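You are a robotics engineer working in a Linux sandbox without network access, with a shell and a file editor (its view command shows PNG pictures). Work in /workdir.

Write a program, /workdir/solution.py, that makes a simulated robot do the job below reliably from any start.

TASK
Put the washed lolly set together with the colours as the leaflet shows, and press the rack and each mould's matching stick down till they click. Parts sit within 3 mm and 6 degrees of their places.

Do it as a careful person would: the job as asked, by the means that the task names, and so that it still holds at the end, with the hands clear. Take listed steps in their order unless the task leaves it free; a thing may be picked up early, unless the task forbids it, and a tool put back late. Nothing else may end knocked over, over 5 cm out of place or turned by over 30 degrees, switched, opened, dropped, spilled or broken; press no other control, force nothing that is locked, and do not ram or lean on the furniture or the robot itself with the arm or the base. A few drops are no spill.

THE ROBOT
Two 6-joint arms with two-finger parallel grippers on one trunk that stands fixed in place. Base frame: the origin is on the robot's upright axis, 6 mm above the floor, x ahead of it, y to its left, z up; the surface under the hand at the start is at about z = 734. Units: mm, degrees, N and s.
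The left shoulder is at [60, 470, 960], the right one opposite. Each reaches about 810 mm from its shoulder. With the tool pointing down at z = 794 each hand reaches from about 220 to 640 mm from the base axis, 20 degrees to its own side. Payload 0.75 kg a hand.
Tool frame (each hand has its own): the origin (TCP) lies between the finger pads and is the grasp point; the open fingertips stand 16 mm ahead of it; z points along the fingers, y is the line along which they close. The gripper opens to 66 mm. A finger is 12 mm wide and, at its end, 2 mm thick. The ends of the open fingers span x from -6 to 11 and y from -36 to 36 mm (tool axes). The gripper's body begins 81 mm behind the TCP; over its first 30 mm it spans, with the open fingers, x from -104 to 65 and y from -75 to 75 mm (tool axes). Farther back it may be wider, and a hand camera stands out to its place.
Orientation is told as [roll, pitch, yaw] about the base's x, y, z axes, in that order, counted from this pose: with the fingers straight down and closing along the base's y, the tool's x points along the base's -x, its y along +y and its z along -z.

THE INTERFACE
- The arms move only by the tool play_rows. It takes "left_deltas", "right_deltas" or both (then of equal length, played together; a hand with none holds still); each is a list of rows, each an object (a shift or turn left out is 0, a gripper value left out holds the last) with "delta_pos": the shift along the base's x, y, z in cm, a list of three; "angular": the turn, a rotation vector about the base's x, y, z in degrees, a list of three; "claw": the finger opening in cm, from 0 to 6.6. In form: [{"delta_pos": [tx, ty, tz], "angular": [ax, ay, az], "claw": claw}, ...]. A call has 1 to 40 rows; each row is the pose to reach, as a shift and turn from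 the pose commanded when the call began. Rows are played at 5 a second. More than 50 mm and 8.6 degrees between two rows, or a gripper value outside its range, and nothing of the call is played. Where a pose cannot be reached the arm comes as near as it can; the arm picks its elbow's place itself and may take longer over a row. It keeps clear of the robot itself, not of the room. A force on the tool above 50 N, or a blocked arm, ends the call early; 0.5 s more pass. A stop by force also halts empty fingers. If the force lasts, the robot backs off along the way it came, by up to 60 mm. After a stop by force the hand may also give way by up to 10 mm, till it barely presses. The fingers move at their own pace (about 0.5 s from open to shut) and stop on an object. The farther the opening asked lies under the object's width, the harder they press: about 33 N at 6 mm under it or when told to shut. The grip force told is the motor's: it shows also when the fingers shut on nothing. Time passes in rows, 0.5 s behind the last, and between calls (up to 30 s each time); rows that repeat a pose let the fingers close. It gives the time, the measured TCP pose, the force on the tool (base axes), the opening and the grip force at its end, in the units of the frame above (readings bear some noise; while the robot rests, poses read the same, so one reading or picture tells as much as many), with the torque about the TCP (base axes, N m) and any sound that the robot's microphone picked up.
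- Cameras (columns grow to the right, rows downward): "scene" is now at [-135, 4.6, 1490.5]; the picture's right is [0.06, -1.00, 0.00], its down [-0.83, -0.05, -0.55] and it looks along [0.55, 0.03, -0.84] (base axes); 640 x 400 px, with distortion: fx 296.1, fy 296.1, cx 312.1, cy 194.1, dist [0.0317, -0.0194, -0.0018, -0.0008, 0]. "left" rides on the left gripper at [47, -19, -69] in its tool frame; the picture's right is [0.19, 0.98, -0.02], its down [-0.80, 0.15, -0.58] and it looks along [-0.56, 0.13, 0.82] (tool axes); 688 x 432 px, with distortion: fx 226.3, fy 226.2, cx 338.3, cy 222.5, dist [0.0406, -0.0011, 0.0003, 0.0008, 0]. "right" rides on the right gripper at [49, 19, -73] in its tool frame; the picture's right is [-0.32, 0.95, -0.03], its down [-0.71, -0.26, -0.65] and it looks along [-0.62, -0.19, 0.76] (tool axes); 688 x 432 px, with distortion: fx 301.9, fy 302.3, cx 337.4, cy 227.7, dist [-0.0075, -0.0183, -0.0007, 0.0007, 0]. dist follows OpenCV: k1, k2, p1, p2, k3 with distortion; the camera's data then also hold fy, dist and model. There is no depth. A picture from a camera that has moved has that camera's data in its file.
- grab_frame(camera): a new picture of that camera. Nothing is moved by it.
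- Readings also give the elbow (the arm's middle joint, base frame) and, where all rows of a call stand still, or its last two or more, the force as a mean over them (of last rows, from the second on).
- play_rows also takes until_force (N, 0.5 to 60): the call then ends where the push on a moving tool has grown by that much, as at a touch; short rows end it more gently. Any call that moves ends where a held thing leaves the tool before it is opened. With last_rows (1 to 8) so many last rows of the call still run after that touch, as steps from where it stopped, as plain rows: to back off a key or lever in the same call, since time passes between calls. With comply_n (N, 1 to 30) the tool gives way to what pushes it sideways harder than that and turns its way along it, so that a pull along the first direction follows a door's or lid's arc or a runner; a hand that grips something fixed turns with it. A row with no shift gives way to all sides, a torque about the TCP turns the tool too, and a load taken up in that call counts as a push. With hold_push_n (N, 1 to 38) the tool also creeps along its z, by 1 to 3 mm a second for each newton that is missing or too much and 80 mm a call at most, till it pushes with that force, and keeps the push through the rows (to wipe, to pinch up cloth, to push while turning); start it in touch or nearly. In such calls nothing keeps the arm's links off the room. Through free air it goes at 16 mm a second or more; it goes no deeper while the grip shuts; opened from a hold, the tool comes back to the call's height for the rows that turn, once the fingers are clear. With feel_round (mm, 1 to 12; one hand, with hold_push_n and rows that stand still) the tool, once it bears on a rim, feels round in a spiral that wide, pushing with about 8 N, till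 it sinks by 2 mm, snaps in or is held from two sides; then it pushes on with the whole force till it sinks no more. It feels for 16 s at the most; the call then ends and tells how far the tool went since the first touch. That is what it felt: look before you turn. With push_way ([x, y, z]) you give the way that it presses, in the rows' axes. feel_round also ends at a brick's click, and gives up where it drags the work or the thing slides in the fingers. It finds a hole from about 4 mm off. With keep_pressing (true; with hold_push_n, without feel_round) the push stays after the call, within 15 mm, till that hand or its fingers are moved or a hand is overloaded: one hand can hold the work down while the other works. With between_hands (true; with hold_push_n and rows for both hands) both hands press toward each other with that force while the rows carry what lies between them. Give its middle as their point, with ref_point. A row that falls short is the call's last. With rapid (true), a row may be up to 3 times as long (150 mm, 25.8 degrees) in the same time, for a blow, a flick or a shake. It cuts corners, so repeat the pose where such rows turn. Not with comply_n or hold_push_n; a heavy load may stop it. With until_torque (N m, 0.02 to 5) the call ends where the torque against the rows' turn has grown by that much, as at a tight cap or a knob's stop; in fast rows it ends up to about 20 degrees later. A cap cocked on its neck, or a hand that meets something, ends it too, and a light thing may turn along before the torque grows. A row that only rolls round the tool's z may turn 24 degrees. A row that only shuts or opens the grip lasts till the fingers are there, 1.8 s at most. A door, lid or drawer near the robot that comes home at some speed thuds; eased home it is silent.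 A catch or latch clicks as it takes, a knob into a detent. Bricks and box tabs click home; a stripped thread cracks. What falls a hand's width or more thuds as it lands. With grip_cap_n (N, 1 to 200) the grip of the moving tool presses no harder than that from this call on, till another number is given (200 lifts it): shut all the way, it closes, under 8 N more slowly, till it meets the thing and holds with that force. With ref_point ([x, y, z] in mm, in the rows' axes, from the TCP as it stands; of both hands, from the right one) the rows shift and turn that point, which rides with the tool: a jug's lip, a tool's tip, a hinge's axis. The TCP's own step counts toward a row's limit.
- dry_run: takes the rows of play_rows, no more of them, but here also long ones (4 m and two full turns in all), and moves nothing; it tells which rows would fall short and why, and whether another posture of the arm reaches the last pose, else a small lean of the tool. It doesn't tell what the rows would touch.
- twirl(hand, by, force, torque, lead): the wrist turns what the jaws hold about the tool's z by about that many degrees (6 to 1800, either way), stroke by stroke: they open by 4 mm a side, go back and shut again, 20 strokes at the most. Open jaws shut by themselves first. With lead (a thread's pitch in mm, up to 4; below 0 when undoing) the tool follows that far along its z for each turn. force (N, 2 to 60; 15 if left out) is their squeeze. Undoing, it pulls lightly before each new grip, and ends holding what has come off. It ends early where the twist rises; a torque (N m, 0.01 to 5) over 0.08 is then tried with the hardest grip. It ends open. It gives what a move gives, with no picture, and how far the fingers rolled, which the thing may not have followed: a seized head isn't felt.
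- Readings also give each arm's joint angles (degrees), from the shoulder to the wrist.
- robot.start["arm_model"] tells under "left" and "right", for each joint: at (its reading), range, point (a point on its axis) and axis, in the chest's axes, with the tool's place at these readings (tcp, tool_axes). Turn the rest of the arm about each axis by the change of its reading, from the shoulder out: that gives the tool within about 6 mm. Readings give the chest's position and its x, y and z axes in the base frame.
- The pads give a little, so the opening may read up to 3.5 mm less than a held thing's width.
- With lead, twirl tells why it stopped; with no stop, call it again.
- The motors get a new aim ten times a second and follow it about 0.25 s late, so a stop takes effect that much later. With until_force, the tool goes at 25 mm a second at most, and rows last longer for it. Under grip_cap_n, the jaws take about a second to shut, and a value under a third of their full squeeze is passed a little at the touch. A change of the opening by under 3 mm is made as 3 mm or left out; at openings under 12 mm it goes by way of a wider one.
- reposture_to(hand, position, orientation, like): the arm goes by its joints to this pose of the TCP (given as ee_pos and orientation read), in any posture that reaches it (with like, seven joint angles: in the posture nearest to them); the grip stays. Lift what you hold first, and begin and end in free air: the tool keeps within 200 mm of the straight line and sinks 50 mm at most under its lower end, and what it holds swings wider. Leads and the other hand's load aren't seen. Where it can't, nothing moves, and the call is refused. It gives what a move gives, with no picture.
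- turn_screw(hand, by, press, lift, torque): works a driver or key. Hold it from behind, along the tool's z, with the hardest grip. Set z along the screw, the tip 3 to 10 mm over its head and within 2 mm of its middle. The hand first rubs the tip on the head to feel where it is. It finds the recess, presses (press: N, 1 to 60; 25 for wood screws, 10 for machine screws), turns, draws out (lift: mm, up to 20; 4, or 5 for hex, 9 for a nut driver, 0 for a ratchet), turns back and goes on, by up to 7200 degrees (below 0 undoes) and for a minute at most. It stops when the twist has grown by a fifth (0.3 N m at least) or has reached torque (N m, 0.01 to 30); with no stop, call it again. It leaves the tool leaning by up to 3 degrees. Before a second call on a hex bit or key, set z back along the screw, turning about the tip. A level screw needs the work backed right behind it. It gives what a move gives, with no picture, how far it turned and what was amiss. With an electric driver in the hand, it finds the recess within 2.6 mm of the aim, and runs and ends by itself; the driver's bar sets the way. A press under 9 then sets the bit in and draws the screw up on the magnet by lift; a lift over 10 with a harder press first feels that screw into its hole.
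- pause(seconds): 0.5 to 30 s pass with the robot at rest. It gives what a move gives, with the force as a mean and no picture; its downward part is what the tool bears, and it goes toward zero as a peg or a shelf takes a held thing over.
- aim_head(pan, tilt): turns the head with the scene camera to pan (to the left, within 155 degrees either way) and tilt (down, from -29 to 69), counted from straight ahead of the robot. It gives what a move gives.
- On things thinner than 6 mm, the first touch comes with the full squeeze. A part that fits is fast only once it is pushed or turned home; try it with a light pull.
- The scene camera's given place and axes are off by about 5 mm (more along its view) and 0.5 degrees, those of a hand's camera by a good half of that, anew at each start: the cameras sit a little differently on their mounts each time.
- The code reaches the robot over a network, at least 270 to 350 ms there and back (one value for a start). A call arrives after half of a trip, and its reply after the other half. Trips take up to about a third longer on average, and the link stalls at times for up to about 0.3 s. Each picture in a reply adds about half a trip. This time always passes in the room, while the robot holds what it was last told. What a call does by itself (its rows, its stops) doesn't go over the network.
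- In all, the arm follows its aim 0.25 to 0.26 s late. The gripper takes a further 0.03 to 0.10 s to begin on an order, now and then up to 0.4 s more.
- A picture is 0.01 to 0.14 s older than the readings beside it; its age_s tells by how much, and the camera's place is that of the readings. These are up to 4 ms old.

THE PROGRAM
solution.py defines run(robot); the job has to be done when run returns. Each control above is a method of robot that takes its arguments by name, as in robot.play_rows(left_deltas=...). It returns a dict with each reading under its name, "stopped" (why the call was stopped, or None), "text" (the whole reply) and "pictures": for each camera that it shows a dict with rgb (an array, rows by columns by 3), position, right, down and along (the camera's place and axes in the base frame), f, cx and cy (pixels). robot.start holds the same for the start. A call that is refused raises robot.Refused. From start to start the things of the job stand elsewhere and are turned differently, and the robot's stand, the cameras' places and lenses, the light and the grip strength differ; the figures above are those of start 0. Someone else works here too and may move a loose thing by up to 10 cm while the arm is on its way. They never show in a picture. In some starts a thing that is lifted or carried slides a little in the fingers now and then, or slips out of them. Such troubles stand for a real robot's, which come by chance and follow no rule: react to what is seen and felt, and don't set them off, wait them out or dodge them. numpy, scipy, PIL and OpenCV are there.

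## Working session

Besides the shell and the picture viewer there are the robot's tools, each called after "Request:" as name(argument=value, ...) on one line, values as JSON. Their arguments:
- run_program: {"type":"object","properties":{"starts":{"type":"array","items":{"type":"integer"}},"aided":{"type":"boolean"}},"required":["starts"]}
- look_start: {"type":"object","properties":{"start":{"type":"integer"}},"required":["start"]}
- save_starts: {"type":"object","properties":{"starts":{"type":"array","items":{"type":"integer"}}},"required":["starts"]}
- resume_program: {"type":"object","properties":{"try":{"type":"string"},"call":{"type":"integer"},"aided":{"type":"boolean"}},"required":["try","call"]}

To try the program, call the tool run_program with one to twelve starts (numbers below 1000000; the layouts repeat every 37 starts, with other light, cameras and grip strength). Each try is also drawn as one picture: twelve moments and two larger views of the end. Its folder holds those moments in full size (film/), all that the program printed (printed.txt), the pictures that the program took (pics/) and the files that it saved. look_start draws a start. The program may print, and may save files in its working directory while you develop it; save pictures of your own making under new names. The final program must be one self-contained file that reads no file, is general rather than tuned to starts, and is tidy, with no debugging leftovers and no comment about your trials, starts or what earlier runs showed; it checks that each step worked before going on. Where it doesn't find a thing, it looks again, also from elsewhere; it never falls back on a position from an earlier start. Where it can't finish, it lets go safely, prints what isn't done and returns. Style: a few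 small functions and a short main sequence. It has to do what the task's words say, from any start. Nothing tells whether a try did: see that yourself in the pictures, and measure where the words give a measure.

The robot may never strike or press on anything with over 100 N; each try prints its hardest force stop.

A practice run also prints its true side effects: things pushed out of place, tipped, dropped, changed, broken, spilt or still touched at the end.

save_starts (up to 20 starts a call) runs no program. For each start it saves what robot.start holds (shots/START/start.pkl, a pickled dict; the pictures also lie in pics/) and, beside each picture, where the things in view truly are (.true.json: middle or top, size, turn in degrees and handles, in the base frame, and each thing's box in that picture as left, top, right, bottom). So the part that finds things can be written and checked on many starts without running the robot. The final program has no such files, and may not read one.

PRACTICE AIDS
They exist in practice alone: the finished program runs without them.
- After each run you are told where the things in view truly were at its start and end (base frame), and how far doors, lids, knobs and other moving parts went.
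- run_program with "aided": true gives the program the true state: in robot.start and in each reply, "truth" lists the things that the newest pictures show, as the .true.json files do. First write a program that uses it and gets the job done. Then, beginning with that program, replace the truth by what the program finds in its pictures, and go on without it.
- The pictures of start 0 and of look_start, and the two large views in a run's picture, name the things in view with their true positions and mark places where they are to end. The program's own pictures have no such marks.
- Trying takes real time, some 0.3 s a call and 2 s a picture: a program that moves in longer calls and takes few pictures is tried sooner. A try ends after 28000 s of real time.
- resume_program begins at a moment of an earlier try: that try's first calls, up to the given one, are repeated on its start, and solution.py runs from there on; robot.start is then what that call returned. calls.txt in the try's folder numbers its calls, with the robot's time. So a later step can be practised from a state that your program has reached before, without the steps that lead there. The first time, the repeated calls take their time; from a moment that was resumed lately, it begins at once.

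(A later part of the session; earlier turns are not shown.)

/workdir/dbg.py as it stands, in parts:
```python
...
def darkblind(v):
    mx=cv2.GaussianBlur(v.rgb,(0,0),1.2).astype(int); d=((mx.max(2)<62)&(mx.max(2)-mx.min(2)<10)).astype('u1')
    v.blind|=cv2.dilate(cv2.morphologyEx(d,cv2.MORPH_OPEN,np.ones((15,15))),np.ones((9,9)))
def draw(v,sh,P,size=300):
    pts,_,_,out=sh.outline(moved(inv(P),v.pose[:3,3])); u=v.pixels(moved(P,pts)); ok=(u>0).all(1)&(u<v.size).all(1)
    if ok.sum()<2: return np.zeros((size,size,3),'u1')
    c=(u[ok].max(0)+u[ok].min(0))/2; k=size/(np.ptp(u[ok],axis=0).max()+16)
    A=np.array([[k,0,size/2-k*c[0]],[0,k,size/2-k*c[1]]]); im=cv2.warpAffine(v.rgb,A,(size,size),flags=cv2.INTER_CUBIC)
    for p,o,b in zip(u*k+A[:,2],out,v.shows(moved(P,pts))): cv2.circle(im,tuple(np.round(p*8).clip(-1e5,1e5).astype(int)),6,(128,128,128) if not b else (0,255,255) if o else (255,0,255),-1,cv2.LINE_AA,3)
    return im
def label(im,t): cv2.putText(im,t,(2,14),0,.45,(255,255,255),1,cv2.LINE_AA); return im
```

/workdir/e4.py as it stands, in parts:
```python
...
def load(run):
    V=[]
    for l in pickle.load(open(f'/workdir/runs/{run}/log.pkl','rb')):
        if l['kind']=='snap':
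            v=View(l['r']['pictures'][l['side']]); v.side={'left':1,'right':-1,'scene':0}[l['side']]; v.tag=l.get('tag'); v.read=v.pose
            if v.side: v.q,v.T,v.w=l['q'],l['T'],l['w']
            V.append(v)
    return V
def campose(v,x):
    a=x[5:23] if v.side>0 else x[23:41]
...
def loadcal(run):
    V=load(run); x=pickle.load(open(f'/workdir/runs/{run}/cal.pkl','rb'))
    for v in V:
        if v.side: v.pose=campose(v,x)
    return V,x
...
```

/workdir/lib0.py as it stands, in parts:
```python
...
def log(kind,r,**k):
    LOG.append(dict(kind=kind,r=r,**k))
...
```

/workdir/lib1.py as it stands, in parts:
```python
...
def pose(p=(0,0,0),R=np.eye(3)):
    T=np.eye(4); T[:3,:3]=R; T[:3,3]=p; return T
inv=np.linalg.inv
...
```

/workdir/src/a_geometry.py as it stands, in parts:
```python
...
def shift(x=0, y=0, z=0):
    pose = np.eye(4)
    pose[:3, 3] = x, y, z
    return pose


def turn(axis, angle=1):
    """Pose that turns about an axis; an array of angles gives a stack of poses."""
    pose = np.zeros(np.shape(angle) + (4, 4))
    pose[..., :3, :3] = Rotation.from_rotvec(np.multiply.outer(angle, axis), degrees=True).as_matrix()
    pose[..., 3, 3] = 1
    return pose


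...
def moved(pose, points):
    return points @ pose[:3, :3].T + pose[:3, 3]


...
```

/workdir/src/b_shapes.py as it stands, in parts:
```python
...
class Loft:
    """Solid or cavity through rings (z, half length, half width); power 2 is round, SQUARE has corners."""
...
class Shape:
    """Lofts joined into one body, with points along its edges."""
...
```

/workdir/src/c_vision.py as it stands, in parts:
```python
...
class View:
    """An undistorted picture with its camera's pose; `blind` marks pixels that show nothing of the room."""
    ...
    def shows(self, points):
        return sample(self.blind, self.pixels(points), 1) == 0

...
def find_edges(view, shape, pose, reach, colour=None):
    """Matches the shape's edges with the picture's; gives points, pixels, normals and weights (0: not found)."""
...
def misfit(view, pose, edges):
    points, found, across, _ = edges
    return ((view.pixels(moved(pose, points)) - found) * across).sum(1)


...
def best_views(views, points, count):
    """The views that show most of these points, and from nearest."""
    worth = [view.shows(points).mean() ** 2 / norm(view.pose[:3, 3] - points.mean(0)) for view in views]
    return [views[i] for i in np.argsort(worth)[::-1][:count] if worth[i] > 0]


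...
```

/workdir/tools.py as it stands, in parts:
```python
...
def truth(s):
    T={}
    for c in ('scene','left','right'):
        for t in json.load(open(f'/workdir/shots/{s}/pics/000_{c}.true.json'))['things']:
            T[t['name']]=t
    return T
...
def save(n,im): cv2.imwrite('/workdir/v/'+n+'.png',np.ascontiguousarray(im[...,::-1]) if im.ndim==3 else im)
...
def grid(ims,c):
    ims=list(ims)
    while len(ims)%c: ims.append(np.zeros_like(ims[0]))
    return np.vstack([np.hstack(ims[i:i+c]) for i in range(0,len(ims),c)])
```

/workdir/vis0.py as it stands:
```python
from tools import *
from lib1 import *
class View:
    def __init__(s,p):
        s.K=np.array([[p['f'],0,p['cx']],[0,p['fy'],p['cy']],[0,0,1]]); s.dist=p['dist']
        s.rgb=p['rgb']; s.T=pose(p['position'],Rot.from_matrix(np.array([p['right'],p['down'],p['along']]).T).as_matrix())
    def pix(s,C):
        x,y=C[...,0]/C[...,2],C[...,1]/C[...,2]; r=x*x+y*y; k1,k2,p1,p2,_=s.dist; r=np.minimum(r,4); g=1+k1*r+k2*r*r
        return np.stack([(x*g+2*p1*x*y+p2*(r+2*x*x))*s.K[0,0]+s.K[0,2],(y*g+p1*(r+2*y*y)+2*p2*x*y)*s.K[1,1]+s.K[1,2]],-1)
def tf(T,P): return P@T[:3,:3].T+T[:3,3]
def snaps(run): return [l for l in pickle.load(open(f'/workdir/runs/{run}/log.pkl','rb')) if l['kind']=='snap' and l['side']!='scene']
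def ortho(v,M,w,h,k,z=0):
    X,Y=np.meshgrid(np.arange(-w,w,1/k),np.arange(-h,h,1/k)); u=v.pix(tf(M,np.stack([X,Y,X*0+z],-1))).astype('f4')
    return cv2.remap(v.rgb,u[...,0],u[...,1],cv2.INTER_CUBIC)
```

```bash
cd /workdir && cat src/c_vision.py src/d_kin.py
```

```text
# ---------------------------------------------------------------- pictures and fitting shapes to them

# hue, its spread, and the saturations at which a pixel begins to count and counts fully
COLOURS = {"red": (-2, 14, .3, .8), "orange": (24, 10, .4, .9), "yellow": (51, 14, .35, .85),
           "green": (127, 22, .25, .65), "blue": (220, 15, .3, .8), "purple": (269, 24, .2, .6)}


def sample(image, pixels, outside=0):
    rows = np.clip(pixels, -99, 9999).astype(np.float32).reshape(len(pixels), -1, 2)
    values = cv2.remap(image, rows, None, cv2.INTER_LINEAR, borderValue=outside)
    return values.reshape(pixels.shape[:-1] + image.shape[2:])


class View:
    """An undistorted picture with its camera's pose; `blind` marks pixels that show nothing of the room."""

    def __init__(self, picture):
        self.lens = np.array([[picture["f"], 0, picture["cx"] - .5], [0, picture["fy"], picture["cy"] - .5], [0, 0, 1]])
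        self.size = picture["rgb"].shape[1::-1]
        maps = cv2.initUndistortRectifyMap(self.lens, np.array(picture["dist"]), None, self.lens, self.size, cv2.CV_32FC1)
        self.rgb = cv2.remap(picture["rgb"], *maps, cv2.INTER_CUBIC)
        self.smooth = cv2.GaussianBlur(self.rgb.astype(np.float32), (0, 0), .6)
        border = np.pad(np.zeros(np.subtract(self.rgb.shape[:2], 6), np.uint8), 3, constant_values=1)
        self.blind = border | cv2.remap(border, *maps, cv2.INTER_NEAREST, borderValue=1)
        self.pose = frame(picture["position"], picture["along"], picture["right"])
        self.tints = {}

    def pixels(self, points):
        seen = moved(inv(self.pose), points) @ self.lens.T
        return np.where(seen[..., 2:] > 1, seen[..., :2] / np.maximum(seen[..., 2:], 1), -99)

    def shows(self, points):
        return sample(self.blind, self.pixels(points), 1) == 0

    def tint(self, colour):
        """How much each pixel looks like a part of this colour, from 0 to 255."""
        if colour not in self.tints:
            hue, spread, pale, vivid = COLOURS[colour]
            h, s, v = cv2.split(cv2.cvtColor(self.smooth, cv2.COLOR_RGB2HSV))
            off = np.square(((h - hue + 180) % 360 - 180) / spread)
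            tint = np.exp(-off * off) * np.clip((s - pale) / (vivid - pale), 0, 1) * np.clip((s * v - 5) / 10, 0, 1)
            self.tints[colour] = np.uint8(tint * 255)
        return self.tints[colour]


def find_edges(view, shape, pose, reach, colour=None):
    """Matches the shape's edges with the picture's; gives points, pixels, normals and weights (0: not found)."""
    points, tangents, outward, free = shape.outline(moved(inv(pose), view.pose[:3, 3]))
    at = view.pixels(moved(pose, points))
    shown = sample(view.blind, at, 1) == 0
    if shown.sum() < 5:
        return points[:0], at[:0], at[:0], np.zeros(0)
    points, at, free = points[shown], at[shown], free[shown]
    along = unit(view.pixels(moved(pose, points + .1 * tangents[shown])) - at)
    across = along[:, ::-1] * (1, -1)
    across *= np.sign((across * (view.pixels(moved(pose, points + .1 * outward[shown])) - at)).sum(1))[:, None]
    steps = np.arange(-round(5 * reach) - 3, round(5 * reach) + 4) / 2
    lines = at[:, None] + across[:, None] * steps[:, None]
    profile = sum(sample(view.smooth, lines + side * along[:, None]) for side in (-1, 0, 1)) / 3
    slope = norm(np.gradient(profile, .5, axis=1), axis=2)
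    peak = np.pad((slope[:, 1:-1] >= slope[:, 2:]) & (slope[:, 1:-1] > slope[:, :-2]), ((0, 0), (1, 1)))
    merit = peak * slope ** 2 / (slope ** 2 + 60)
    if colour:
        inner, outer = (sample(view.tint(colour), lines + side * across[:, None]) / 255 for side in (-1.5, 1.5))
        merit = np.where(free[:, None], peak * np.clip(2.5 * (inner - outer), 0, 1), merit * .5 * (reach < 2))
    rows, best = np.arange(len(at)), (merit * np.exp(-(steps / reach) ** 2 / 2)).argmax(1).clip(1, len(steps) - 2)
    before, here, after = (slope[rows, best + k] for k in (-1, 0, 1))
    offset = steps[best] + np.clip((before - after) / np.minimum(before - 2 * here + after, -1e-3), -1, 1) / 4
    return points, at + across * offset[:, None], across, merit[rows, best]


def misfit(view, pose, edges):
    points, found, across, _ = edges
    return ((view.pixels(moved(pose, points)) - found) * across).sum(1)


FREE = np.array([8., 8, 8, 8, 8, 8])
FLAT = np.array([8., 8, .05, .02, .02, 8])


def fit(views, shape, pose, colour=None, reaches=(5, 3, 2, 1.4, 1, 1), freedom=FREE):
    """Draws the pose onto the pictures' edges; also gives the share of the visible edges that then match."""
    for reach in reaches:
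        matches = [(view, find_edges(view, shape, pose, reach, colour)) for view in views]
        weight = np.concatenate([edges[3] for _, edges in matches])
        if weight.sum() < 10:
            return pose, 0.0
        errors = np.array([np.concatenate([misfit(view, pose @ nudge, edges) for view, edges in matches])
                           for nudge in NUDGES])
        slopes, step = (errors[1:] - errors[0]) * 100, np.zeros(6)
        for _ in range(5):
            left = errors[0] + step @ slopes
            pull = slopes * weight / (1 + (left / (.5 * reach)) ** 2)
            step = -np.linalg.solve(pull @ slopes.T + np.diag((3 * reach / freedom) ** 2), pull @ errors[0])
        pose = pose @ twist(step)
    return pose, float(np.mean((np.abs(left) < 1.2) & (weight > .12)))


NUDGES = [twist(step) for step in np.vstack([np.zeros(6), np.eye(6) / 100])]


def best_views(views, points, count):
    """The views that show most of these points, and from nearest."""
    worth = [view.shows(points).mean() ** 2 / norm(view.pose[:3, 3] - points.mean(0)) for view in views]
    return [views[i] for i in np.argsort(worth)[::-1][:count] if worth[i] > 0]


def colour_volume(views, colour, cells):
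    """For each cell of space: how well all the views that show it agree on this colour."""
    total, count = np.zeros((2,) + cells.shape[:-1], np.float32)
    for view in views:
        pixels = view.pixels(cells)
        shown = sample(view.blind, pixels, 1) == 0
        total += shown * np.log(sample(view.tint(colour), pixels) / np.float32(255) + .08)
        count += shown
    return np.exp(total / np.maximum(count, 1)) * (count >= min(2, len(views)))


def peaks(values, spacing, count):
    """Indexes of the highest local maxima."""
    where = np.argwhere((values == ndimage.maximum_filter(values, spacing)) & (values > 0))
    return [tuple(index) for index in where[np.argsort(-values[tuple(where.T)])[:count]]]


def attitudes():
    """Turns spread over all the ways that a part with a half-turn symmetry can lie."""
    return np.array([turn(Z, heading) @ turn(X, tilt) @ turn(Z, roll)
                     for tilt in np.linspace(0, 180, 14)
                     for heading in np.linspace(0, 360, max(1, round(26 * np.sin(np.radians(tilt)))), endpoint=False)
                     for roll in np.arange(0, 180, 30)])


ATTITUDES = attitudes()


def pose_guesses(views, shape, colour, centre, count, cell=3.0, half=30):
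    """Poses near the centre that fill the shape with its colour and leave the space around it free."""
    axis = np.arange(-half, half + 1)
    volume = colour_volume(views, colour, centre + cell * lattice(axis, axis, axis))
    volume = np.uint8(200 * ndimage.gaussian_filter(volume, .7)).ravel()
    strides = len(axis) ** np.array([2, 1, 0])
    shifts = lattice(*[np.arange(-6, 7, 2)] * 3).reshape(-1, 3)
    shifts = shifts[norm(shifts, axis=1) < 6.5]

    def filling(points):
        cells = np.rint((points - shape.middle) @ ATTITUDES[:, :3, :3].transpose(0, 2, 1) / cell).astype(int) @ strides
        return np.array([volume[cells + start].mean(1) for start in (shifts + half) @ strides])

    score = filling(shape.core) - .7 * filling(shape.halo)
    guesses = []
    for i in np.argsort(-score.max(0)):
        pose = shift(*centre + cell * shifts[score[:, i].argmax()]) @ ATTITUDES[i] @ shift(*-shape.middle)
        if all(pose[:3, 2] @ other[:3, 2] < .9 or abs(pose[:3, 0] @ other[:3, 0]) < .7 for other in guesses):
            guesses.append(pose)
        if len(guesses) == count:
            return guesses


def find_near(views, shape, colour, centre):
    """Pose and match of a coloured part that lies in any way about this place."""
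    views = best_views(views, centre + 30 * np.vstack([np.eye(3), -np.eye(3)]), 6)
    if not views:
        return shift(*centre), 0.0
    fits = []
    for guess in pose_guesses(views, shape, colour, centre, 4):
        fits.append(fit(views, shape, guess, colour, (5, 4, 3, 2, 1.4, 1)))
        if fits[-1][1] > .8:
            break
    return max(fits, key=lambda found: found[1])


def colour_spots(views, colour, low, high, count, cell=6.0):
    """Places in a box where something of this colour and of about a part's size lies."""
    cells = lattice(*[np.arange(a, b, cell) for a, b in zip(low, high)])
    volume = colour_volume(views, colour, cells)
    blobs = ndimage.gaussian_filter(volume, 11 / cell) - ndimage.gaussian_filter(volume, 28 / cell)
    return [cells[index] for index in peaks(blobs - .02, 7, count)]


# ---------------------------------------------------------------- arm kinematics

UPPER_ARM, FOREARM, HAND_LENGTH = (59.55, 0, 300), 300, 199.8
JOINT_LOW = np.array([-60, -70, 22, -165, 12, -170])
JOINT_HIGH = np.array([100, 68.5, 150, 165, 121, 170])


def shoulder(side):
    """Side is 1 for the left arm and -1 for the right one."""
    return np.array([60., 470 * side, 960])


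def links(side, joints):
    """Poses of the elbow, the wrist and the tool for one set of joint angles or a stack of them."""
    q = np.moveaxis(np.asarray(joints, float), -1, 0)
    elbow = shift(*shoulder(side)) @ turn(Z, -side * q[0]) @ turn(Y, q[1]) @ shift(*UPPER_ARM) @ turn(Y, q[2])
    wrist = elbow @ shift(z=FOREARM) @ turn(Z, -side * q[3]) @ turn(Y, q[4])
    return elbow, wrist, wrist @ turn(Z, -side * q[5]) @ shift(z=HAND_LENGTH)


def tool_pose(side, joints):
    return links(side, joints)[2]


def joint_angles(side, pose):
    """Joint angles for one tool pose or a stack of them; NaN where the arm is too short."""
    wrist = pose[..., :3, 3] - HAND_LENGTH * pose[..., :3, 2] - shoulder(side)
    upper, span, crook = norm(UPPER_ARM), norm(wrist, axis=-1), np.arctan2(UPPER_ARM[0], UPPER_ARM[2])
    x, y, z = np.moveaxis(wrist, -1, 0)
    at_shoulder = np.arccos(np.clip((upper ** 2 + span ** 2 - FOREARM ** 2) / (2 * upper * span), -1, 1))
    at_elbow = np.arccos(np.clip((upper ** 2 + FOREARM ** 2 - span ** 2) / (2 * upper * FOREARM), -1, 1))
    pan, lift, bend = np.degrees([np.arctan2(y, x), np.arctan2(np.hypot(x, y), z) - at_shoulder - crook,
                                  np.pi - at_elbow + crook])
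    rest = np.swapaxes(turn(Z, pan) @ turn(Y, lift + bend), -1, -2) @ pose
    roll, nod, spin = np.degrees([np.arctan2(rest[..., 1, 2], rest[..., 0, 2]), np.arccos(rest[..., 2, 2].clip(-1, 1)),
                                  np.arctan2(rest[..., 2, 1], -rest[..., 2, 0])])
    joints = np.stack([-side * pan, lift, bend, -side * roll, nod, -side * spin], -1)
    return np.where((span < upper + FOREARM)[..., None], joints, np.nan)
```

```bash
cd /workdir && cat e4.py dbg.py dev.py tools.py e7.py
```

```text
import pickle,sys
from tools import *
for f in ('a_geometry','b_shapes','c_vision','d_kin'): exec(open(f'/workdir/src/{f}.py').read())
np.set_printoptions(precision=2,suppress=True,linewidth=220)
def load(run):
    V=[]
    for l in pickle.load(open(f'/workdir/runs/{run}/log.pkl','rb')):
        if l['kind']=='snap':
            v=View(l['r']['pictures'][l['side']]); v.side={'left':1,'right':-1,'scene':0}[l['side']]; v.tag=l.get('tag'); v.read=v.pose
            if v.side: v.q,v.T,v.w=l['q'],l['T'],l['w']
            V.append(v)
    return V
def campose(v,x):
    a=x[5:23] if v.side>0 else x[23:41]
    v.tool=shift(*shoulder(v.side))@twist(a[12:])@shift(*-shoulder(v.side))@tool_pose(v.side,v.q+a[:6])@inv(tool_pose(v.side,v.q))@v.T
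    return v.tool@inv(v.T)@v.read@twist(a[6:12])
def loadcal(run):
    V=load(run); x=pickle.load(open(f'/workdir/runs/{run}/cal.pkl','rb'))
    for v in V:
        if v.side: v.pose=campose(v,x)
    return V,x
if __name__=='__main__':
  for run in ('006_start0','006_start13','006_start35','006_start10','005_start1','005_start3','005_start20'):
    s=int(run.split('start')[1]); V=load(run); t=truth(s)['lolly rack']; W=shift(*t['centre'][:2],740)@turn(Z,t['yaw']); k=sum(sum(truth(s)[n]['size']) for n in ('lolly rack','lolly stand','red lolly mould','red lolly stick'))/1112.1
    sh=Shape(RACK,1,4); obs=[]
    for v in V:
        if v.tag in('rack',):
            c=v.pose[:3,3]; W0=W.copy(); W0[:3,3]=c+(W[:3,3]-c)/k
            P,sc=max((fit([v],sh,W0@shift(x,y),None,(8,8,5,3,2,1,1)) for x,y in ((0,0),(12,0),(-12,0),(0,10),(0,-10))),key=lambda a:a[1])
            if sc>.6: obs.append((v,inv(v.pose)@P))
            
    def res(x,full=False):
        o=[]
        for v,M in obs:
            M=M.copy(); M[:3,3]*=1+x[4]/100
            o.append(untwist(inv(W@shift(*x[:3])@turn(Z,x[3]))@campose(v,x)@M)*[1,1,1,4,4,4])
        if full: return np.array(o)/[1,1,1,4,4,4]
        return np.r_[np.ravel(o)/.2,x[5:]/np.tile([1,1,1,3,2,3,2,2,4,.2,.2,.2,2.5,2.5,.5,.3,.3,.01],2)]
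    x=least_squares(res,np.zeros(41)).x
    print(run,'scale',round(k,4),round(1+x[4]/100,4),'rack',x[:4]+[0,0,740-t['foot_top_z'][0],0],'rms',res(x,1).std(0),x[11:14],x[29:32])
    pickle.dump(x,open(f'runs/{run}/cal.pkl','wb'))
from e4 import *
def darkblind(v):
    mx=cv2.GaussianBlur(v.rgb,(0,0),1.2).astype(int); d=((mx.max(2)<62)&(mx.max(2)-mx.min(2)<10)).astype('u1')
    v.blind|=cv2.dilate(cv2.morphologyEx(d,cv2.MORPH_OPEN,np.ones((15,15))),np.ones((9,9)))
def draw(v,sh,P,size=300):
    pts,_,_,out=sh.outline(moved(inv(P),v.pose[:3,3])); u=v.pixels(moved(P,pts)); ok=(u>0).all(1)&(u<v.size).all(1)
    if ok.sum()<2: return np.zeros((size,size,3),'u1')
    c=(u[ok].max(0)+u[ok].min(0))/2; k=size/(np.ptp(u[ok],axis=0).max()+16)
    A=np.array([[k,0,size/2-k*c[0]],[0,k,size/2-k*c[1]]]); im=cv2.warpAffine(v.rgb,A,(size,size),flags=cv2.INTER_CUBIC)
    for p,o,b in zip(u*k+A[:,2],out,v.shows(moved(P,pts))): cv2.circle(im,tuple(np.round(p*8).clip(-1e5,1e5).astype(int)),6,(128,128,128) if not b else (0,255,255) if o else (255,0,255),-1,cv2.LINE_AA,3)
    return im
def label(im,t): cv2.putText(im,t,(2,14),0,.45,(255,255,255),1,cv2.LINE_AA); return im

# ---- development harness
import pickle as _pk, sys as _sys, time as _time, traceback as _tb
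class Recorder:
    def __init__(s,robot):
        s._r=robot; s.start=robot.start; s.Refused=robot.Refused; s.f=open('rec.pkl','wb'); s.n=0; s.t=0; s.truth={}; s._put('start',{},robot.start)
    def _put(s,name,kw,r):
        if isinstance(r,dict):
            s.t=r.get('t',s.t)
            for t in r.get('truth',[]): s.truth[t['name']]=t
            r=dict(r); r['pictures']={c:{k:v for k,v in p.items() if k!='rgb'} for c,p in r['pictures'].items()}
        _pk.dump((name,kw,r,s.n),s.f); s.f.flush()
    def __getattr__(s,name):
        def call(**kw):
            s.n+=1
            try: r=getattr(s._r,name)(**kw)
            except s.Refused as e:
                s._put(name,kw,str(e)); print('REFUSED',name,e); raise
            s._put(name,kw,r)
            if name not in('grab_frame','dry_run'):
                extra=[l for l in r['text'].split('\n') if not l.startswith(('left_','right_','chest','head','t:')) and 'joints allow' not in l]
                if extra or r['stopped']: print(f'   [{s.n} t{s.t}]',r['stopped'],extra)
            return r
        return call
_run=run
def run(robot):
    global REC
    np.set_printoptions(precision=2,suppress=True,linewidth=200)
    out=_sys.stdout; _sys.stdout=open('log.txt','w',buffering=1); t=_time.time(); c=_time.process_time()
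    REC=Recorder(robot)
    try: _run(REC)
    except Exception: _tb.print_exc(file=_sys.stdout); print('CRASH',_tb.format_exc()[-300:],file=out)
    finally: _sys.stdout.close(); _sys.stdout=out
    print('real %.0f cpu %.0f'%(_time.time()-t,_time.process_time()-c), open('log.txt').read()[-150:].split('\n')[-2:])
import json,pickle,numpy as np,cv2
def truth(s):
    T={}
    for c in ('scene','left','right'):
        for t in json.load(open(f'/workdir/shots/{s}/pics/000_{c}.true.json'))['things']:
            T[t['name']]=t
    return T
def start(s): return pickle.load(open(f'/workdir/shots/{s}/start.pkl','rb'))
def save(n,im): cv2.imwrite('/workdir/v/'+n+'.png',np.ascontiguousarray(im[...,::-1]) if im.ndim==3 else im)
def up(im,k): return cv2.resize(im,None,fx=k,fy=k,interpolation=cv2.INTER_CUBIC)
def grid(ims,c):
    ims=list(ims)
    while len(ims)%c: ims.append(np.zeros_like(ims[0]))
    return np.vstack([np.hstack(ims[i:i+c]) for i in range(0,len(ims),c)])
from dbg import *
import time
out=[];ims=[]
for s in (0,13,35,10):
    V,x=loadcal(f'006_start{s}'); V=[v for v in V if v.tag in('rack','survey')]; k=1+x[4]/100; z=740+x[2]; T=truth(s)
    off=moved(turn(Z,T['lolly rack']['yaw']),x[:3]*[1,1,0])
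    for v in V: darkblind(v)
    SH=dict(mould=Shape(MOULD,k),stick=Shape(STICK,k))
    for c in COLOURS:
        t=time.time(); sp=colour_spots(V,c,(180,-560,z-15),(800,600,z+100),4); t1=time.time()-t
        print(s,c,len(sp),end=' ')
        for kind,sh in SH.items():
            tr=T[f'{c} lolly {kind}']; R=[find_near(V,sh,c,p) for p in sp]; i=np.argmax([r[1] for r in R]); P=R[i][0]
            mid=moved(P,(sh.points.max(0)+sh.points.min(0))/2)
            print(kind,np.array([r[1] for r in R]),(mid-off-tr['centre']).round(0),round(np.degrees(np.arccos(P[2,2])))-tr['tilt'],end=' ')
            if norm(mid-off-tr['centre'])<8: out.append((s,c,kind,P))
        print('t %.1f %.1f'%(t1,time.time()-t))
pickle.dump(out,open('parts.pkl','wb'))
```

View /workdir/start0/pics/000_scene.png

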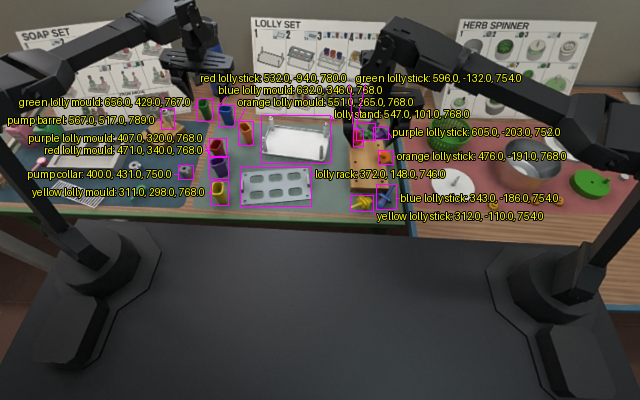

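```bash
cd /workdir && cat solution.py | tail -60; cat lib1.py; sed -n 1,200p vis1.py | grep -n "def shapefit" -A30
```

```text
    def play(s,Ts,claw=None,**kw):
        for i in range(0,len(Ts),40):
            rows=[dict(delta_pos=list((T[:3,3]-s.aim[:3,3])/10),angular=list(Rot.from_matrix(T[:3,:3]@s.aim[:3,:3].T).as_rotvec(degrees=True))) for T in Ts[i:i+40]]
            if claw is not None:
                for r in rows: r['claw']=claw/10
            q0=s.q
            r=s.robot.play_rows(**{s.side+'_deltas':rows},**kw)
            s.aim=Ts[i:i+40][-1]; s.read(r); qa=ik(s.aim,s.sg); log('move',r,side=s.side,aim=s.aim,qa=qa,q0=q0,q=s.q,T=s.T)
            extra=[l for l in r['text'].split('\n') if not l.startswith(('left_','right_','chest','head','t:')) and 'joints allow' not in l]
            print(s.side[0],'t',r['t'],'aim',s.aim[:3,3].round(1),'err',(s.T-s.aim)[:3,3].round(1),'dq',None if qa is None else s.q-qa,'F',s.F,'w',s.w,r['stopped'],extra)
        return r
    def line(s,T,claw=None,step=40,turn=8,hold=0,**kw):
        d=T[:3,3]-s.aim[:3,3]; a=Rot.from_matrix(T[:3,:3]@s.aim[:3,:3].T).as_rotvec(degrees=True)
        n=int(max(1,np.ceil(np.linalg.norm(d)/step),np.ceil(np.linalg.norm(a)/turn)))
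        return s.play([pose(s.aim[:3,3]+d*t,rv(a*t)@s.aim[:3,:3]) for t in list(np.arange(1,n+1)/n)+[1]*hold],claw,**kw)
    def go(s,T,claw=None,hold=1):
        q=ik(T,s.sg)
        if q is None: print('unreachable',T[:3,3]); return None
        q0=ik(s.aim,s.sg); n=1
        while 1:
            Ts=[fk(q0+(q-q0)*t,s.sg) for t in np.linspace(0,1,n+1)]
            if all(np.linalg.norm((a-b)[:3,3])<48 and Rot.from_matrix(a[:3,:3]@b[:3,:3].T).magnitude()<.147 for a,b in zip(Ts,Ts[1:])): break
            n+=1
        return s.play(Ts[1:]+[Ts[-1]]*hold,claw)
    def view(s,pt,dist,R):
        return pose(np.array(pt)-R@(s.eye[:3,3]+dist*s.eye[:3,:3]@np.array([0,-.3,.95])),R)
    def snap(s,tag=''):
        r=s.robot.grab_frame(camera=s.side); log('snap',r,side=s.side,tag=tag,T=s.T,w=s.w,q=s.q); return r['pictures'][s.side]
def run(robot):
    import sys; sys.stdout=open('log.txt','w',buffering=1)
    log('start',robot.start)
    L,R=Arm(robot,'left'),Arm(robot,'right')
    tr={t['name']:t for t in robot.start['truth']}
    rack=np.array(tr['lolly rack']['centre'])
    park=lambda A:A.go(pose([300,520*A.sg,1080],rpy(0,0,0)))
    park(L); park(R)
    for pan in (-22,22,0):
        robot.aim_head(pan=pan,tilt=48); log('snap',robot.grab_frame(camera='scene'),side='scene')
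    rng=np.random.default_rng(1)
    for A in (L,R):
        for y,xs in ((400,(230,310,390,470,550,630)),(170,(630,550,470,390,310,230))):
            for x in xs:
                for pitch in range(0,60,5):
                    T=pose([x-np.sin(np.radians(pitch))*250,y*A.sg,740+250*np.cos(np.radians(pitch))],rpy(0,-pitch,0))
                    q=ik(T,A.sg)
                    if q is not None and q[2]>30: A.go(T); A.snap('survey'); break
        for yaw in np.linspace(-110,110,7):
            for k in range(200):
                T=A.view(rack,rng.uniform(230,300),rpy(rng.uniform(-30,30),rng.uniform(-25,35),yaw-A.sg*50))
                if ik(T,A.sg) is not None and T[2,3]>880 and T[0,3]>280 and ik(T,A.sg)[4]>30 and abs(ik(T,A.sg)[5]-A.q[5])<170:
                    A.go(T); A.snap('rack'); break
        park(A)
    if tr['lolly rack']['centre'][0]==372:
        L.go(pose([380,120,950],rpy(0,0,0)))
        R.go(pose([380,-170,1000],rpy(70,0,0)@rz(-90)))
        for yaw in (-135,-90,-45,0,45,90):
            L.go(pose([380,120,950],rpy(0,0,yaw))); R.snap('hand'); LOG[-1]['other']=L.T
        for w in (66,50,35,20,0):
            L.go(L.aim,w,hold=3); R.go(R.aim,w,hold=3); L.snap('fing'); R.snap('fing')
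    dump()
import numpy as np, cv2, pickle, time
from scipy.spatial.transform import Rotation as Rot
np.set_printoptions(precision=2,suppress=True,linewidth=200)
DOWN=np.diag([-1.,1.,-1.])
def rv(v): return Rot.from_rotvec(v,degrees=True).as_matrix()
def rpy(r,p,y): return Rot.from_euler('xyz',[r,p,y],degrees=True).as_matrix()@DOWN
def ry(a):
    c,s=np.cos(np.radians(a)),np.sin(np.radians(a)); return np.array([[c,0,s],[0,1,0],[-s,0,c]])
def rz(a):
    c,s=np.cos(np.radians(a)),np.sin(np.radians(a)); return np.array([[c,-s,0],[s,c,0],[0,0,1]])
def pose(p=(0,0,0),R=np.eye(3)):
    T=np.eye(4); T[:3,:3]=R; T[:3,3]=p; return T
inv=np.linalg.inv
LO=np.array([-170,-100,4,-170,10,-172.]); HI=np.array([170,68.5,170,170,123,172.])
def fk(q,sg):
    R=rz(-sg*q[0])@ry(q[1]); p=np.array([60,470*sg,960.])+R@[59.55,0,300]
    R=R@ry(q[2]); p=p+R@[0,0,300]
    R=R@rz(-sg*q[3])@ry(q[4])@rz(-sg*q[5])
    return pose(p+R@[0,0,199.8],R)
def ik(T,sg):
    w=T[:3,3]-199.8*T[:3,2]-[60,470*sg,960]
    a=np.hypot(59.55,300); d=np.linalg.norm(w); off=np.degrees(np.arctan2(59.55,300))
    if d>a+300-1: return None
    q0=-sg*np.degrees(np.arctan2(w[1],w[0]))
    q1=np.degrees(np.arctan2(np.hypot(w[0],w[1]),w[2])-np.arccos((a*a+d*d-9e4)/(2*a*d)))-off
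    q2=180-np.degrees(np.arccos((a*a+9e4-d*d)/(600*a)))+off
    M=(rz(-sg*q0)@ry(q1+q2)).T@T[:3,:3]
    q=np.array([q0,q1,q2,-sg*np.degrees(np.arctan2(M[1,2],M[0,2])),np.degrees(np.arccos(M[2,2])),-sg*np.degrees(np.arctan2(M[2,1],-M[2,0]))])
    return q if np.all((q>LO)&(q<HI)) else None
LOG=[]
def log(kind,r,**k):
    LOG.append(dict(kind=kind,r=r,**k))
def dump(): pickle.dump(LOG,open('log.pkl','wb'))
class Arm:
    def __init__(s,robot,side):
        s.robot,s.side=robot,side; s.sg=1 if side=='left' else -1; s.read(robot.start); s.aim=s.T.copy()
        c=robot.start['pictures'][side] if side in robot.start['pictures'] else robot.grab_frame(camera=side)['pictures'][side]
        s.eye=inv(s.T)@pose(c['position'],np.array([c['right'],c['down'],c['along']]).T)
    def read(s,r):
        s.T=pose(r[s.side+'_ee_pos'],rpy(*r[s.side+'_orientation'])); s.r=r
        s.F=np.array(r[s.side+'_contact_force']); s.w=r[s.side+'_gripper_width']; s.q=np.delete(r[s.side+'_joint angles'],2)
    def play(s,Ts,claw=None,**kw):
        for i in range(0,len(Ts),40):
            rows=[dict(delta_pos=list((T[:3,3]-s.aim[:3,3])/10),angular=list(Rot.from_matrix(T[:3,:3]@s.aim[:3,:3].T).as_rotvec(degrees=True))) for T in Ts[i:i+40]]
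            if claw is not None:
                for r in rows: r['claw']=claw/10
            q0=s.q
            r=s.robot.play_rows(**{s.side+'_deltas':rows},**kw)
            s.aim=Ts[i:i+40][-1]; s.read(r); qa=ik(s.aim,s.sg); log('move',r,side=s.side,aim=s.aim,qa=qa,q0=q0,q=s.q,T=s.T)
            extra=[l for l in r['text'].split('\n') if not l.startswith(('left_','right_','chest','head','t:')) and 'joints allow' not in l]
            print(s.side[0],'t',r['t'],'aim',s.aim[:3,3].round(1),'err',(s.T-s.aim)[:3,3].round(1),'dq',None if qa is None else s.q-qa,'F',s.F,'w',s.w,r['stopped'],extra)
        return r
    def line(s,T,claw=None,step=40,turn=8,hold=0,**kw):
        d=T[:3,3]-s.aim[:3,3]; a=Rot.from_matrix(T[:3,:3]@s.aim[:3,:3].T).as_rotvec(degrees=True)
        n=int(max(1,np.ceil(np.linalg.norm(d)/step),np.ceil(np.linalg.norm(a)/turn)))
        return s.play([pose(s.aim[:3,3]+d*t,rv(a*t)@s.aim[:3,:3]) for t in list(np.arange(1,n+1)/n)+[1]*hold],claw,**kw)
    def go(s,T,claw=None,hold=1):
        q=ik(T,s.sg)
        if q is None: print('unreachable',T[:3,3]); return None
        q0=ik(s.aim,s.sg); n=1
        while 1:
            Ts=[fk(q0+(q-q0)*t,s.sg) for t in np.linspace(0,1,n+1)]
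            if all(np.linalg.norm((a-b)[:3,3])<48 and Rot.from_matrix(a[:3,:3]@b[:3,:3].T).magnitude()<.147 for a,b in zip(Ts,Ts[1:])): break
            n+=1
        return s.play(Ts[1:]+[Ts[-1]]*hold,claw)
    def view(s,pt,dist,R):
        return pose(np.array(pt)-R@(s.eye[:3,3]+dist*s.eye[:3,:3]@np.array([0,-.3,.95])),R)
    def snap(s,tag=''):
        r=s.robot.grab_frame(camera=s.side); log('snap',r,side=s.side,tag=tag,T=s.T,w=s.w,q=s.q); return r['pictures'][s.side]
77:def shapefit(make,p,items,sigs=(2,1.5,1,1),prior=.05):
78-    p=np.array(p,float); cnt=make(p,None).counts
79-    for sig in sigs:
80-        sh=make(p,cnt); dP=[(make(p+e*.01,cnt).P) for e in np.eye(len(p))]; H=np.eye(len(p))*prior*100; g=np.zeros(len(p)); rs=[]
81-        for it in items:
82-            v=it[0]; it[1]=M=fit(v,sh,it[1],(sig,sig),it[2])[0]; i,u,n,w=measure(v,sh,M,sig,it[2])
83-            f=lambda M,P:((v.pix(tf(M,P[i]))-u)*n).sum(1)
84-            r=f(M,sh.P); J=np.array([(f(M@twist(e*.01),sh.P)-r)/.01 for e in np.eye(6)]).T; K=np.array([(f(M,P)-r)/.01 for P in dP]).T
85-            rs.append(np.abs(r)); w=np.sqrt(w/(1+(r/(sig*.5))**2)); J*=w[:,None]; K*=w[:,None]; r=r*w; K-=J@np.linalg.lstsq(J,K)[0]; H+=K.T@K; g+=K.T@r
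86-        p-=np.linalg.solve(H,g)
87-    print(p,np.median(np.concatenate(rs)).round(3),'sd',.4*np.sqrt(np.diag(inv(H))))
88-    return p
```

```bash
cd /workdir && python -c "
import pickle
L=pickle.load(open('runs/004_start0/log.pkl','rb'))
print(len(L)); 
for l in L[:4]: print(type(l), l.keys() if isinstance(l,dict) else [type(a) for a in l])
"; grep -n "log\|LOG" lib0.py; ls runs/004_start0/pics/*.png | wc -l
```

```text
51
<class 'dict'> dict_keys(['kind', 'r'])
<class 'dict'> dict_keys(['kind', 'r', 'side', 'cp', 'cR'])
<class 'dict'> dict_keys(['kind', 'r', 'side', 'cp', 'cR'])
<class 'dict'> dict_keys(['kind', 'r', 'side'])
6:LOG=[]
7:def log(kind,r,**k):
8:    LOG.append(dict(kind=kind,r=r,**k))
9:def dump(): pickle.dump(LOG,open('log.pkl','wb'))
24:        s.cp,s.cR=p,R; s.read(r); log('move',r,side=s.side,cp=p,cR=R)
28:        r=s.robot.grab_frame(camera=s.side); log('snap',r,side=s.side,tag=tag,p=s.p,R=s.R,w=s.w,q=s.q); return r['pictures'][s.side]
26
```

```bash
cd /workdir && cat > e8.py <<'E'
from dbg import *
def load4():
    x=pickle.load(open('runs/006_start0/cal.pkl','rb')); V=[]; last=None
    for l in pickle.load(open('runs/004_start0/log.pkl','rb')):
        if l['kind']!='snap': last=l['r']; continue
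        s=l['side']
        if s=='scene': continue
        v=View(l['r']['pictures'][s]); v.side=1 if s=='left' else -1; v.read=v.pose; v.tag='close'
        v.q=np.delete(last[s+'_joint angles'],2); v.T=shift(*last[s+'_ee_pos']); v.T[:3,:3]=Rotation.from_euler('xyz',last[s+'_orientation'],degrees=True).as_matrix()@np.diag([-1,1,-1]); v.w=66
        v.pose=campose(v,x); darkblind(v); V.append(v)
    return V,x
if __name__=='__main__':
    V,x=load4(); k=1+x[4]/100; SH=dict(mould=Shape(MOULD,k),stick=Shape(STICK,k))
    for kind in SH:
        it=[]
        for s,c,kd,P in pickle.load(open('parts.pkl','rb')):
            if s==0 and kd==kind:
                for v in V:
                    if v.shows(moved(P,SH[kd].core)).mean()>.9: it.append((norm(v.pose[:3,3]-moved(P,SH[kd].middle))/v.lens[0,0],v,c,P))
        it.sort(key=lambda a:a[0]); ims=[]
        for d,v,c,P in it[:8]:
            P,sc=fit([v],SH[kind],P,c); ims.append(label(draw(v,SH[kind],P,350),'%.2f %.2f'%(d,sc)))
        save(kind,grid(ims,4))
E
python e8.py
```

```text
(no output)
```

View /workdir/v/mould.png

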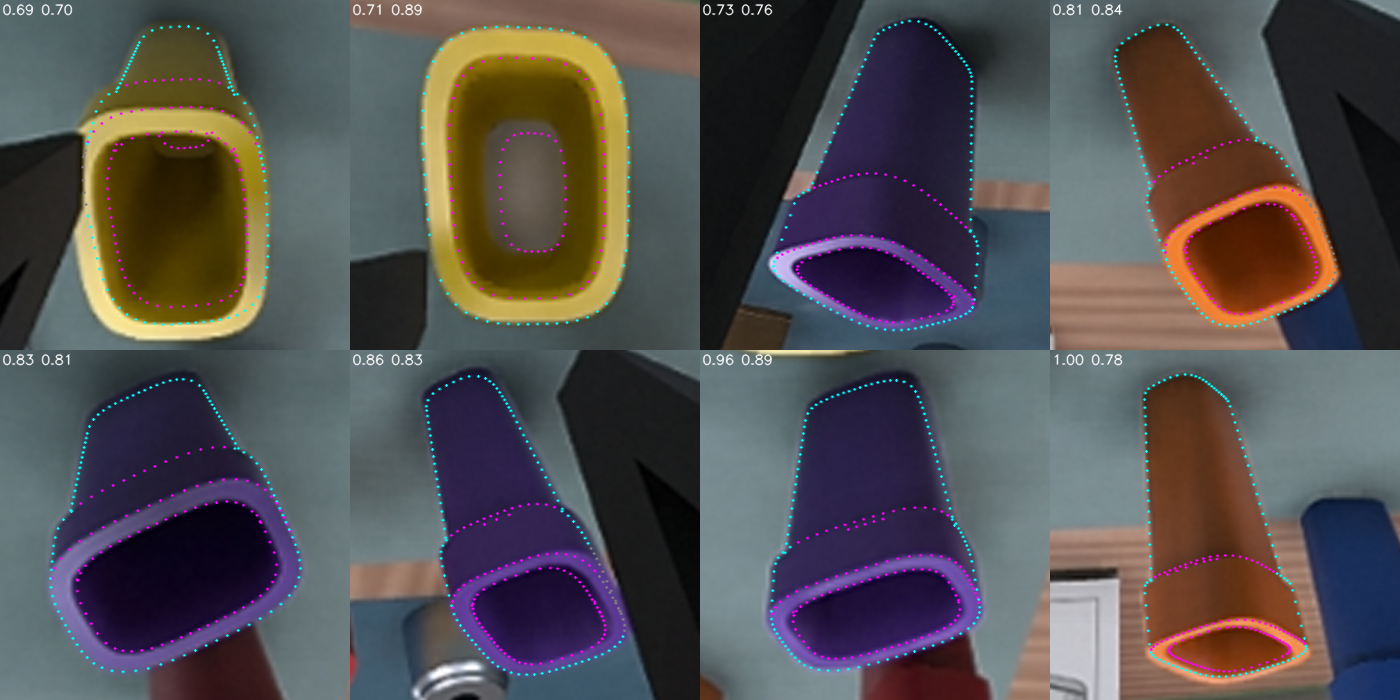

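View /workdir/v/stick.png

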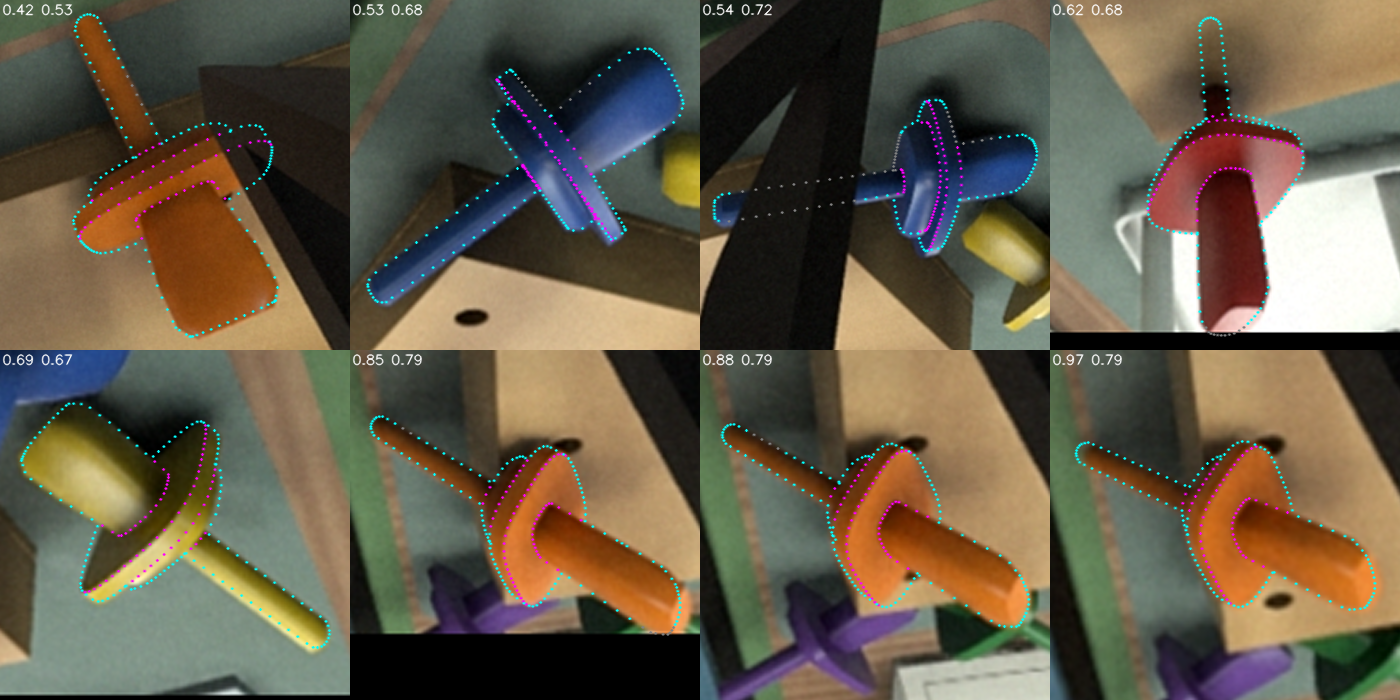

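```bash
cd /workdir && cat > e9.py <<'E'
from e8 import *
def shapefit(make,p,items,reaches=(2,1.5,1,1),prior=3.):
    p=np.array(p,float)
    for reach in reaches:
        H=np.eye(len(p))*prior; g=np.zeros(len(p)); rs=[]; sh1=Shape(make(p)); dP=[]
        for e in np.eye(len(p)):
            for h in (1e-3,-1e-3):
                Q=Shape(make(p+e*h)).points
                if Q.shape==sh1.points.shape: dP.append((Q-sh1.points)/h); break
        dP=np.array(dP); tree=cKDTree(sh1.points); SH={}
        for it in items:
            V,P,c,k=it; sh=SH.setdefault(k,Shape(make(p),k)); it[1]=P=fit(V,sh,P,c,(reach,reach))[0]; R=[];J=[];K=[]
            for v in V:
                e=find_edges(v,sh,P,reach,c)
                if len(e[0])==0: continue
                i=tree.query(e[0]/k)[1]; r=misfit(v,P,e); w=np.sqrt(e[3]/(1+(r/(reach*.5))**2)); rs.append(abs(r[e[3]>.1]))
                J.append(np.array([(misfit(v,P@n,e)-r)*100*w for n in NUDGES[1:]]).T)
                K.append(np.array([(misfit(v,P,(e[0]+d[i]*k*.01,)+e[1:])-r)*100*w for d in dP]).T); R.append(r*w)
            R,J,K=map(np.concatenate,(R,J,K)); K-=J@np.linalg.lstsq(J,K)[0]; H+=K.T@K; g+=K.T@R
        p-=np.linalg.solve(H,g)
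    print(p,np.median(np.concatenate(rs)).round(3),'\nsd',.4*np.sqrt(np.diag(inv(H)))); return p
if __name__=='__main__':
    D={}
    for s in (0,13,35,10):
        V,x=loadcal(f'006_start{s}'); V=[v for v in V if v.tag in('rack','survey')]
        for v in V: darkblind(v)
        D[s]=V+(load4()[0] if s==0 else []),1+x[4]/100,x
    items=lambda kind:[[best_views(D[s][0],moved(P,np.array([[0,0,0],[0,0,30.]])),8),P,c,D[s][1]] for s,c,kd,P in pickle.load(open('parts.pkl','rb')) if kd==kind]
    mk=lambda p:[Loft([(0,p[0],p[1]),(p[2],p[3],p[4])],p[5]),Loft([(p[2],p[6],p[7]),(p[8],p[6],p[7])],p[5]),Loft([(3,14,8),(p[8],p[9],p[10])],p[5],hollow=True)]
    shapefit(mk,[17,11,56,21,14.6,3.5,22.8,16.3,70,18.5,12.3],items('mould'))
    mk=lambda p:[Loft([(p[0],p[1]-1,p[2]-1),(p[0]+1.5,p[1],p[2]),(p[3],p[1],p[2])]),Loft([(p[3],p[4],p[5]),(p[3]+2.5,p[6],p[7]),(0,p[6],p[7])],p[8]),Loft([(0,p[9],p[10]),(p[11],p[9],p[10])],p[8]),Loft([(p[11],p[12],p[13]),(13,p[14],p[15]),(22,p[16],p[17]),(30,p[18],p[19]),(p[20],p[21],p[22])],p[23])]
    shapefit(mk,[-54,3.5,3.5,-7,16.5,10.5,18,12,3.5,23.7,17.3,4,10,6,11,6,12,6,12,6,34,10,4.5,3],items('stick'))
    ims=[]
    for s in (0,13):
        V,k,x=D[s]; t=truth(s)['lolly stand']; off=moved(turn(Z,truth(s)['lolly rack']['yaw']),x[:3]); sh=Shape(STAND,k)
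        P=shift(*off)@shift(*t['centre'][:2],740)@turn(Z,t['yaw']); B=best_views(V,moved(P,sh.core),8); P,sc=fit(B,sh,P,None,freedom=FLAT); print(sc)
        ims+=[draw(v,sh,P,700) for v in B[:2]]
    save('stand',grid(ims,2))
E
time python e9.py
```

```text
[17.16 11.26 56.67 20.97 14.02  3.7  23.43 16.97 69.67 19.38 12.95] 0.242 
sd [0.03 0.03 0.05 0.04 0.05 0.01 0.01 0.01 0.04 0.02 0.01]
[-51.62   3.9    3.85  -5.86  16.39  10.43  18.29  11.94   3.57  23.82  17.46   4.03   8.9    5.83  10.39   5.99  11.63   5.89  11.87   6.    35.76   8.96   4.54   3.72] 0.32 
sd [0.02 0.01 0.02 0.02 0.05 0.05 0.03 0.03 0.02 0.01 0.02 0.01 0.06 0.06 0.04 0.07 0.04 0.06 0.03 0.05 0.02 0.04 0.03 0.06]
0.7135914194737725
0.6543922608831331
real	0m18.910s
user	0m30.125s
sys	0m1.069s
```

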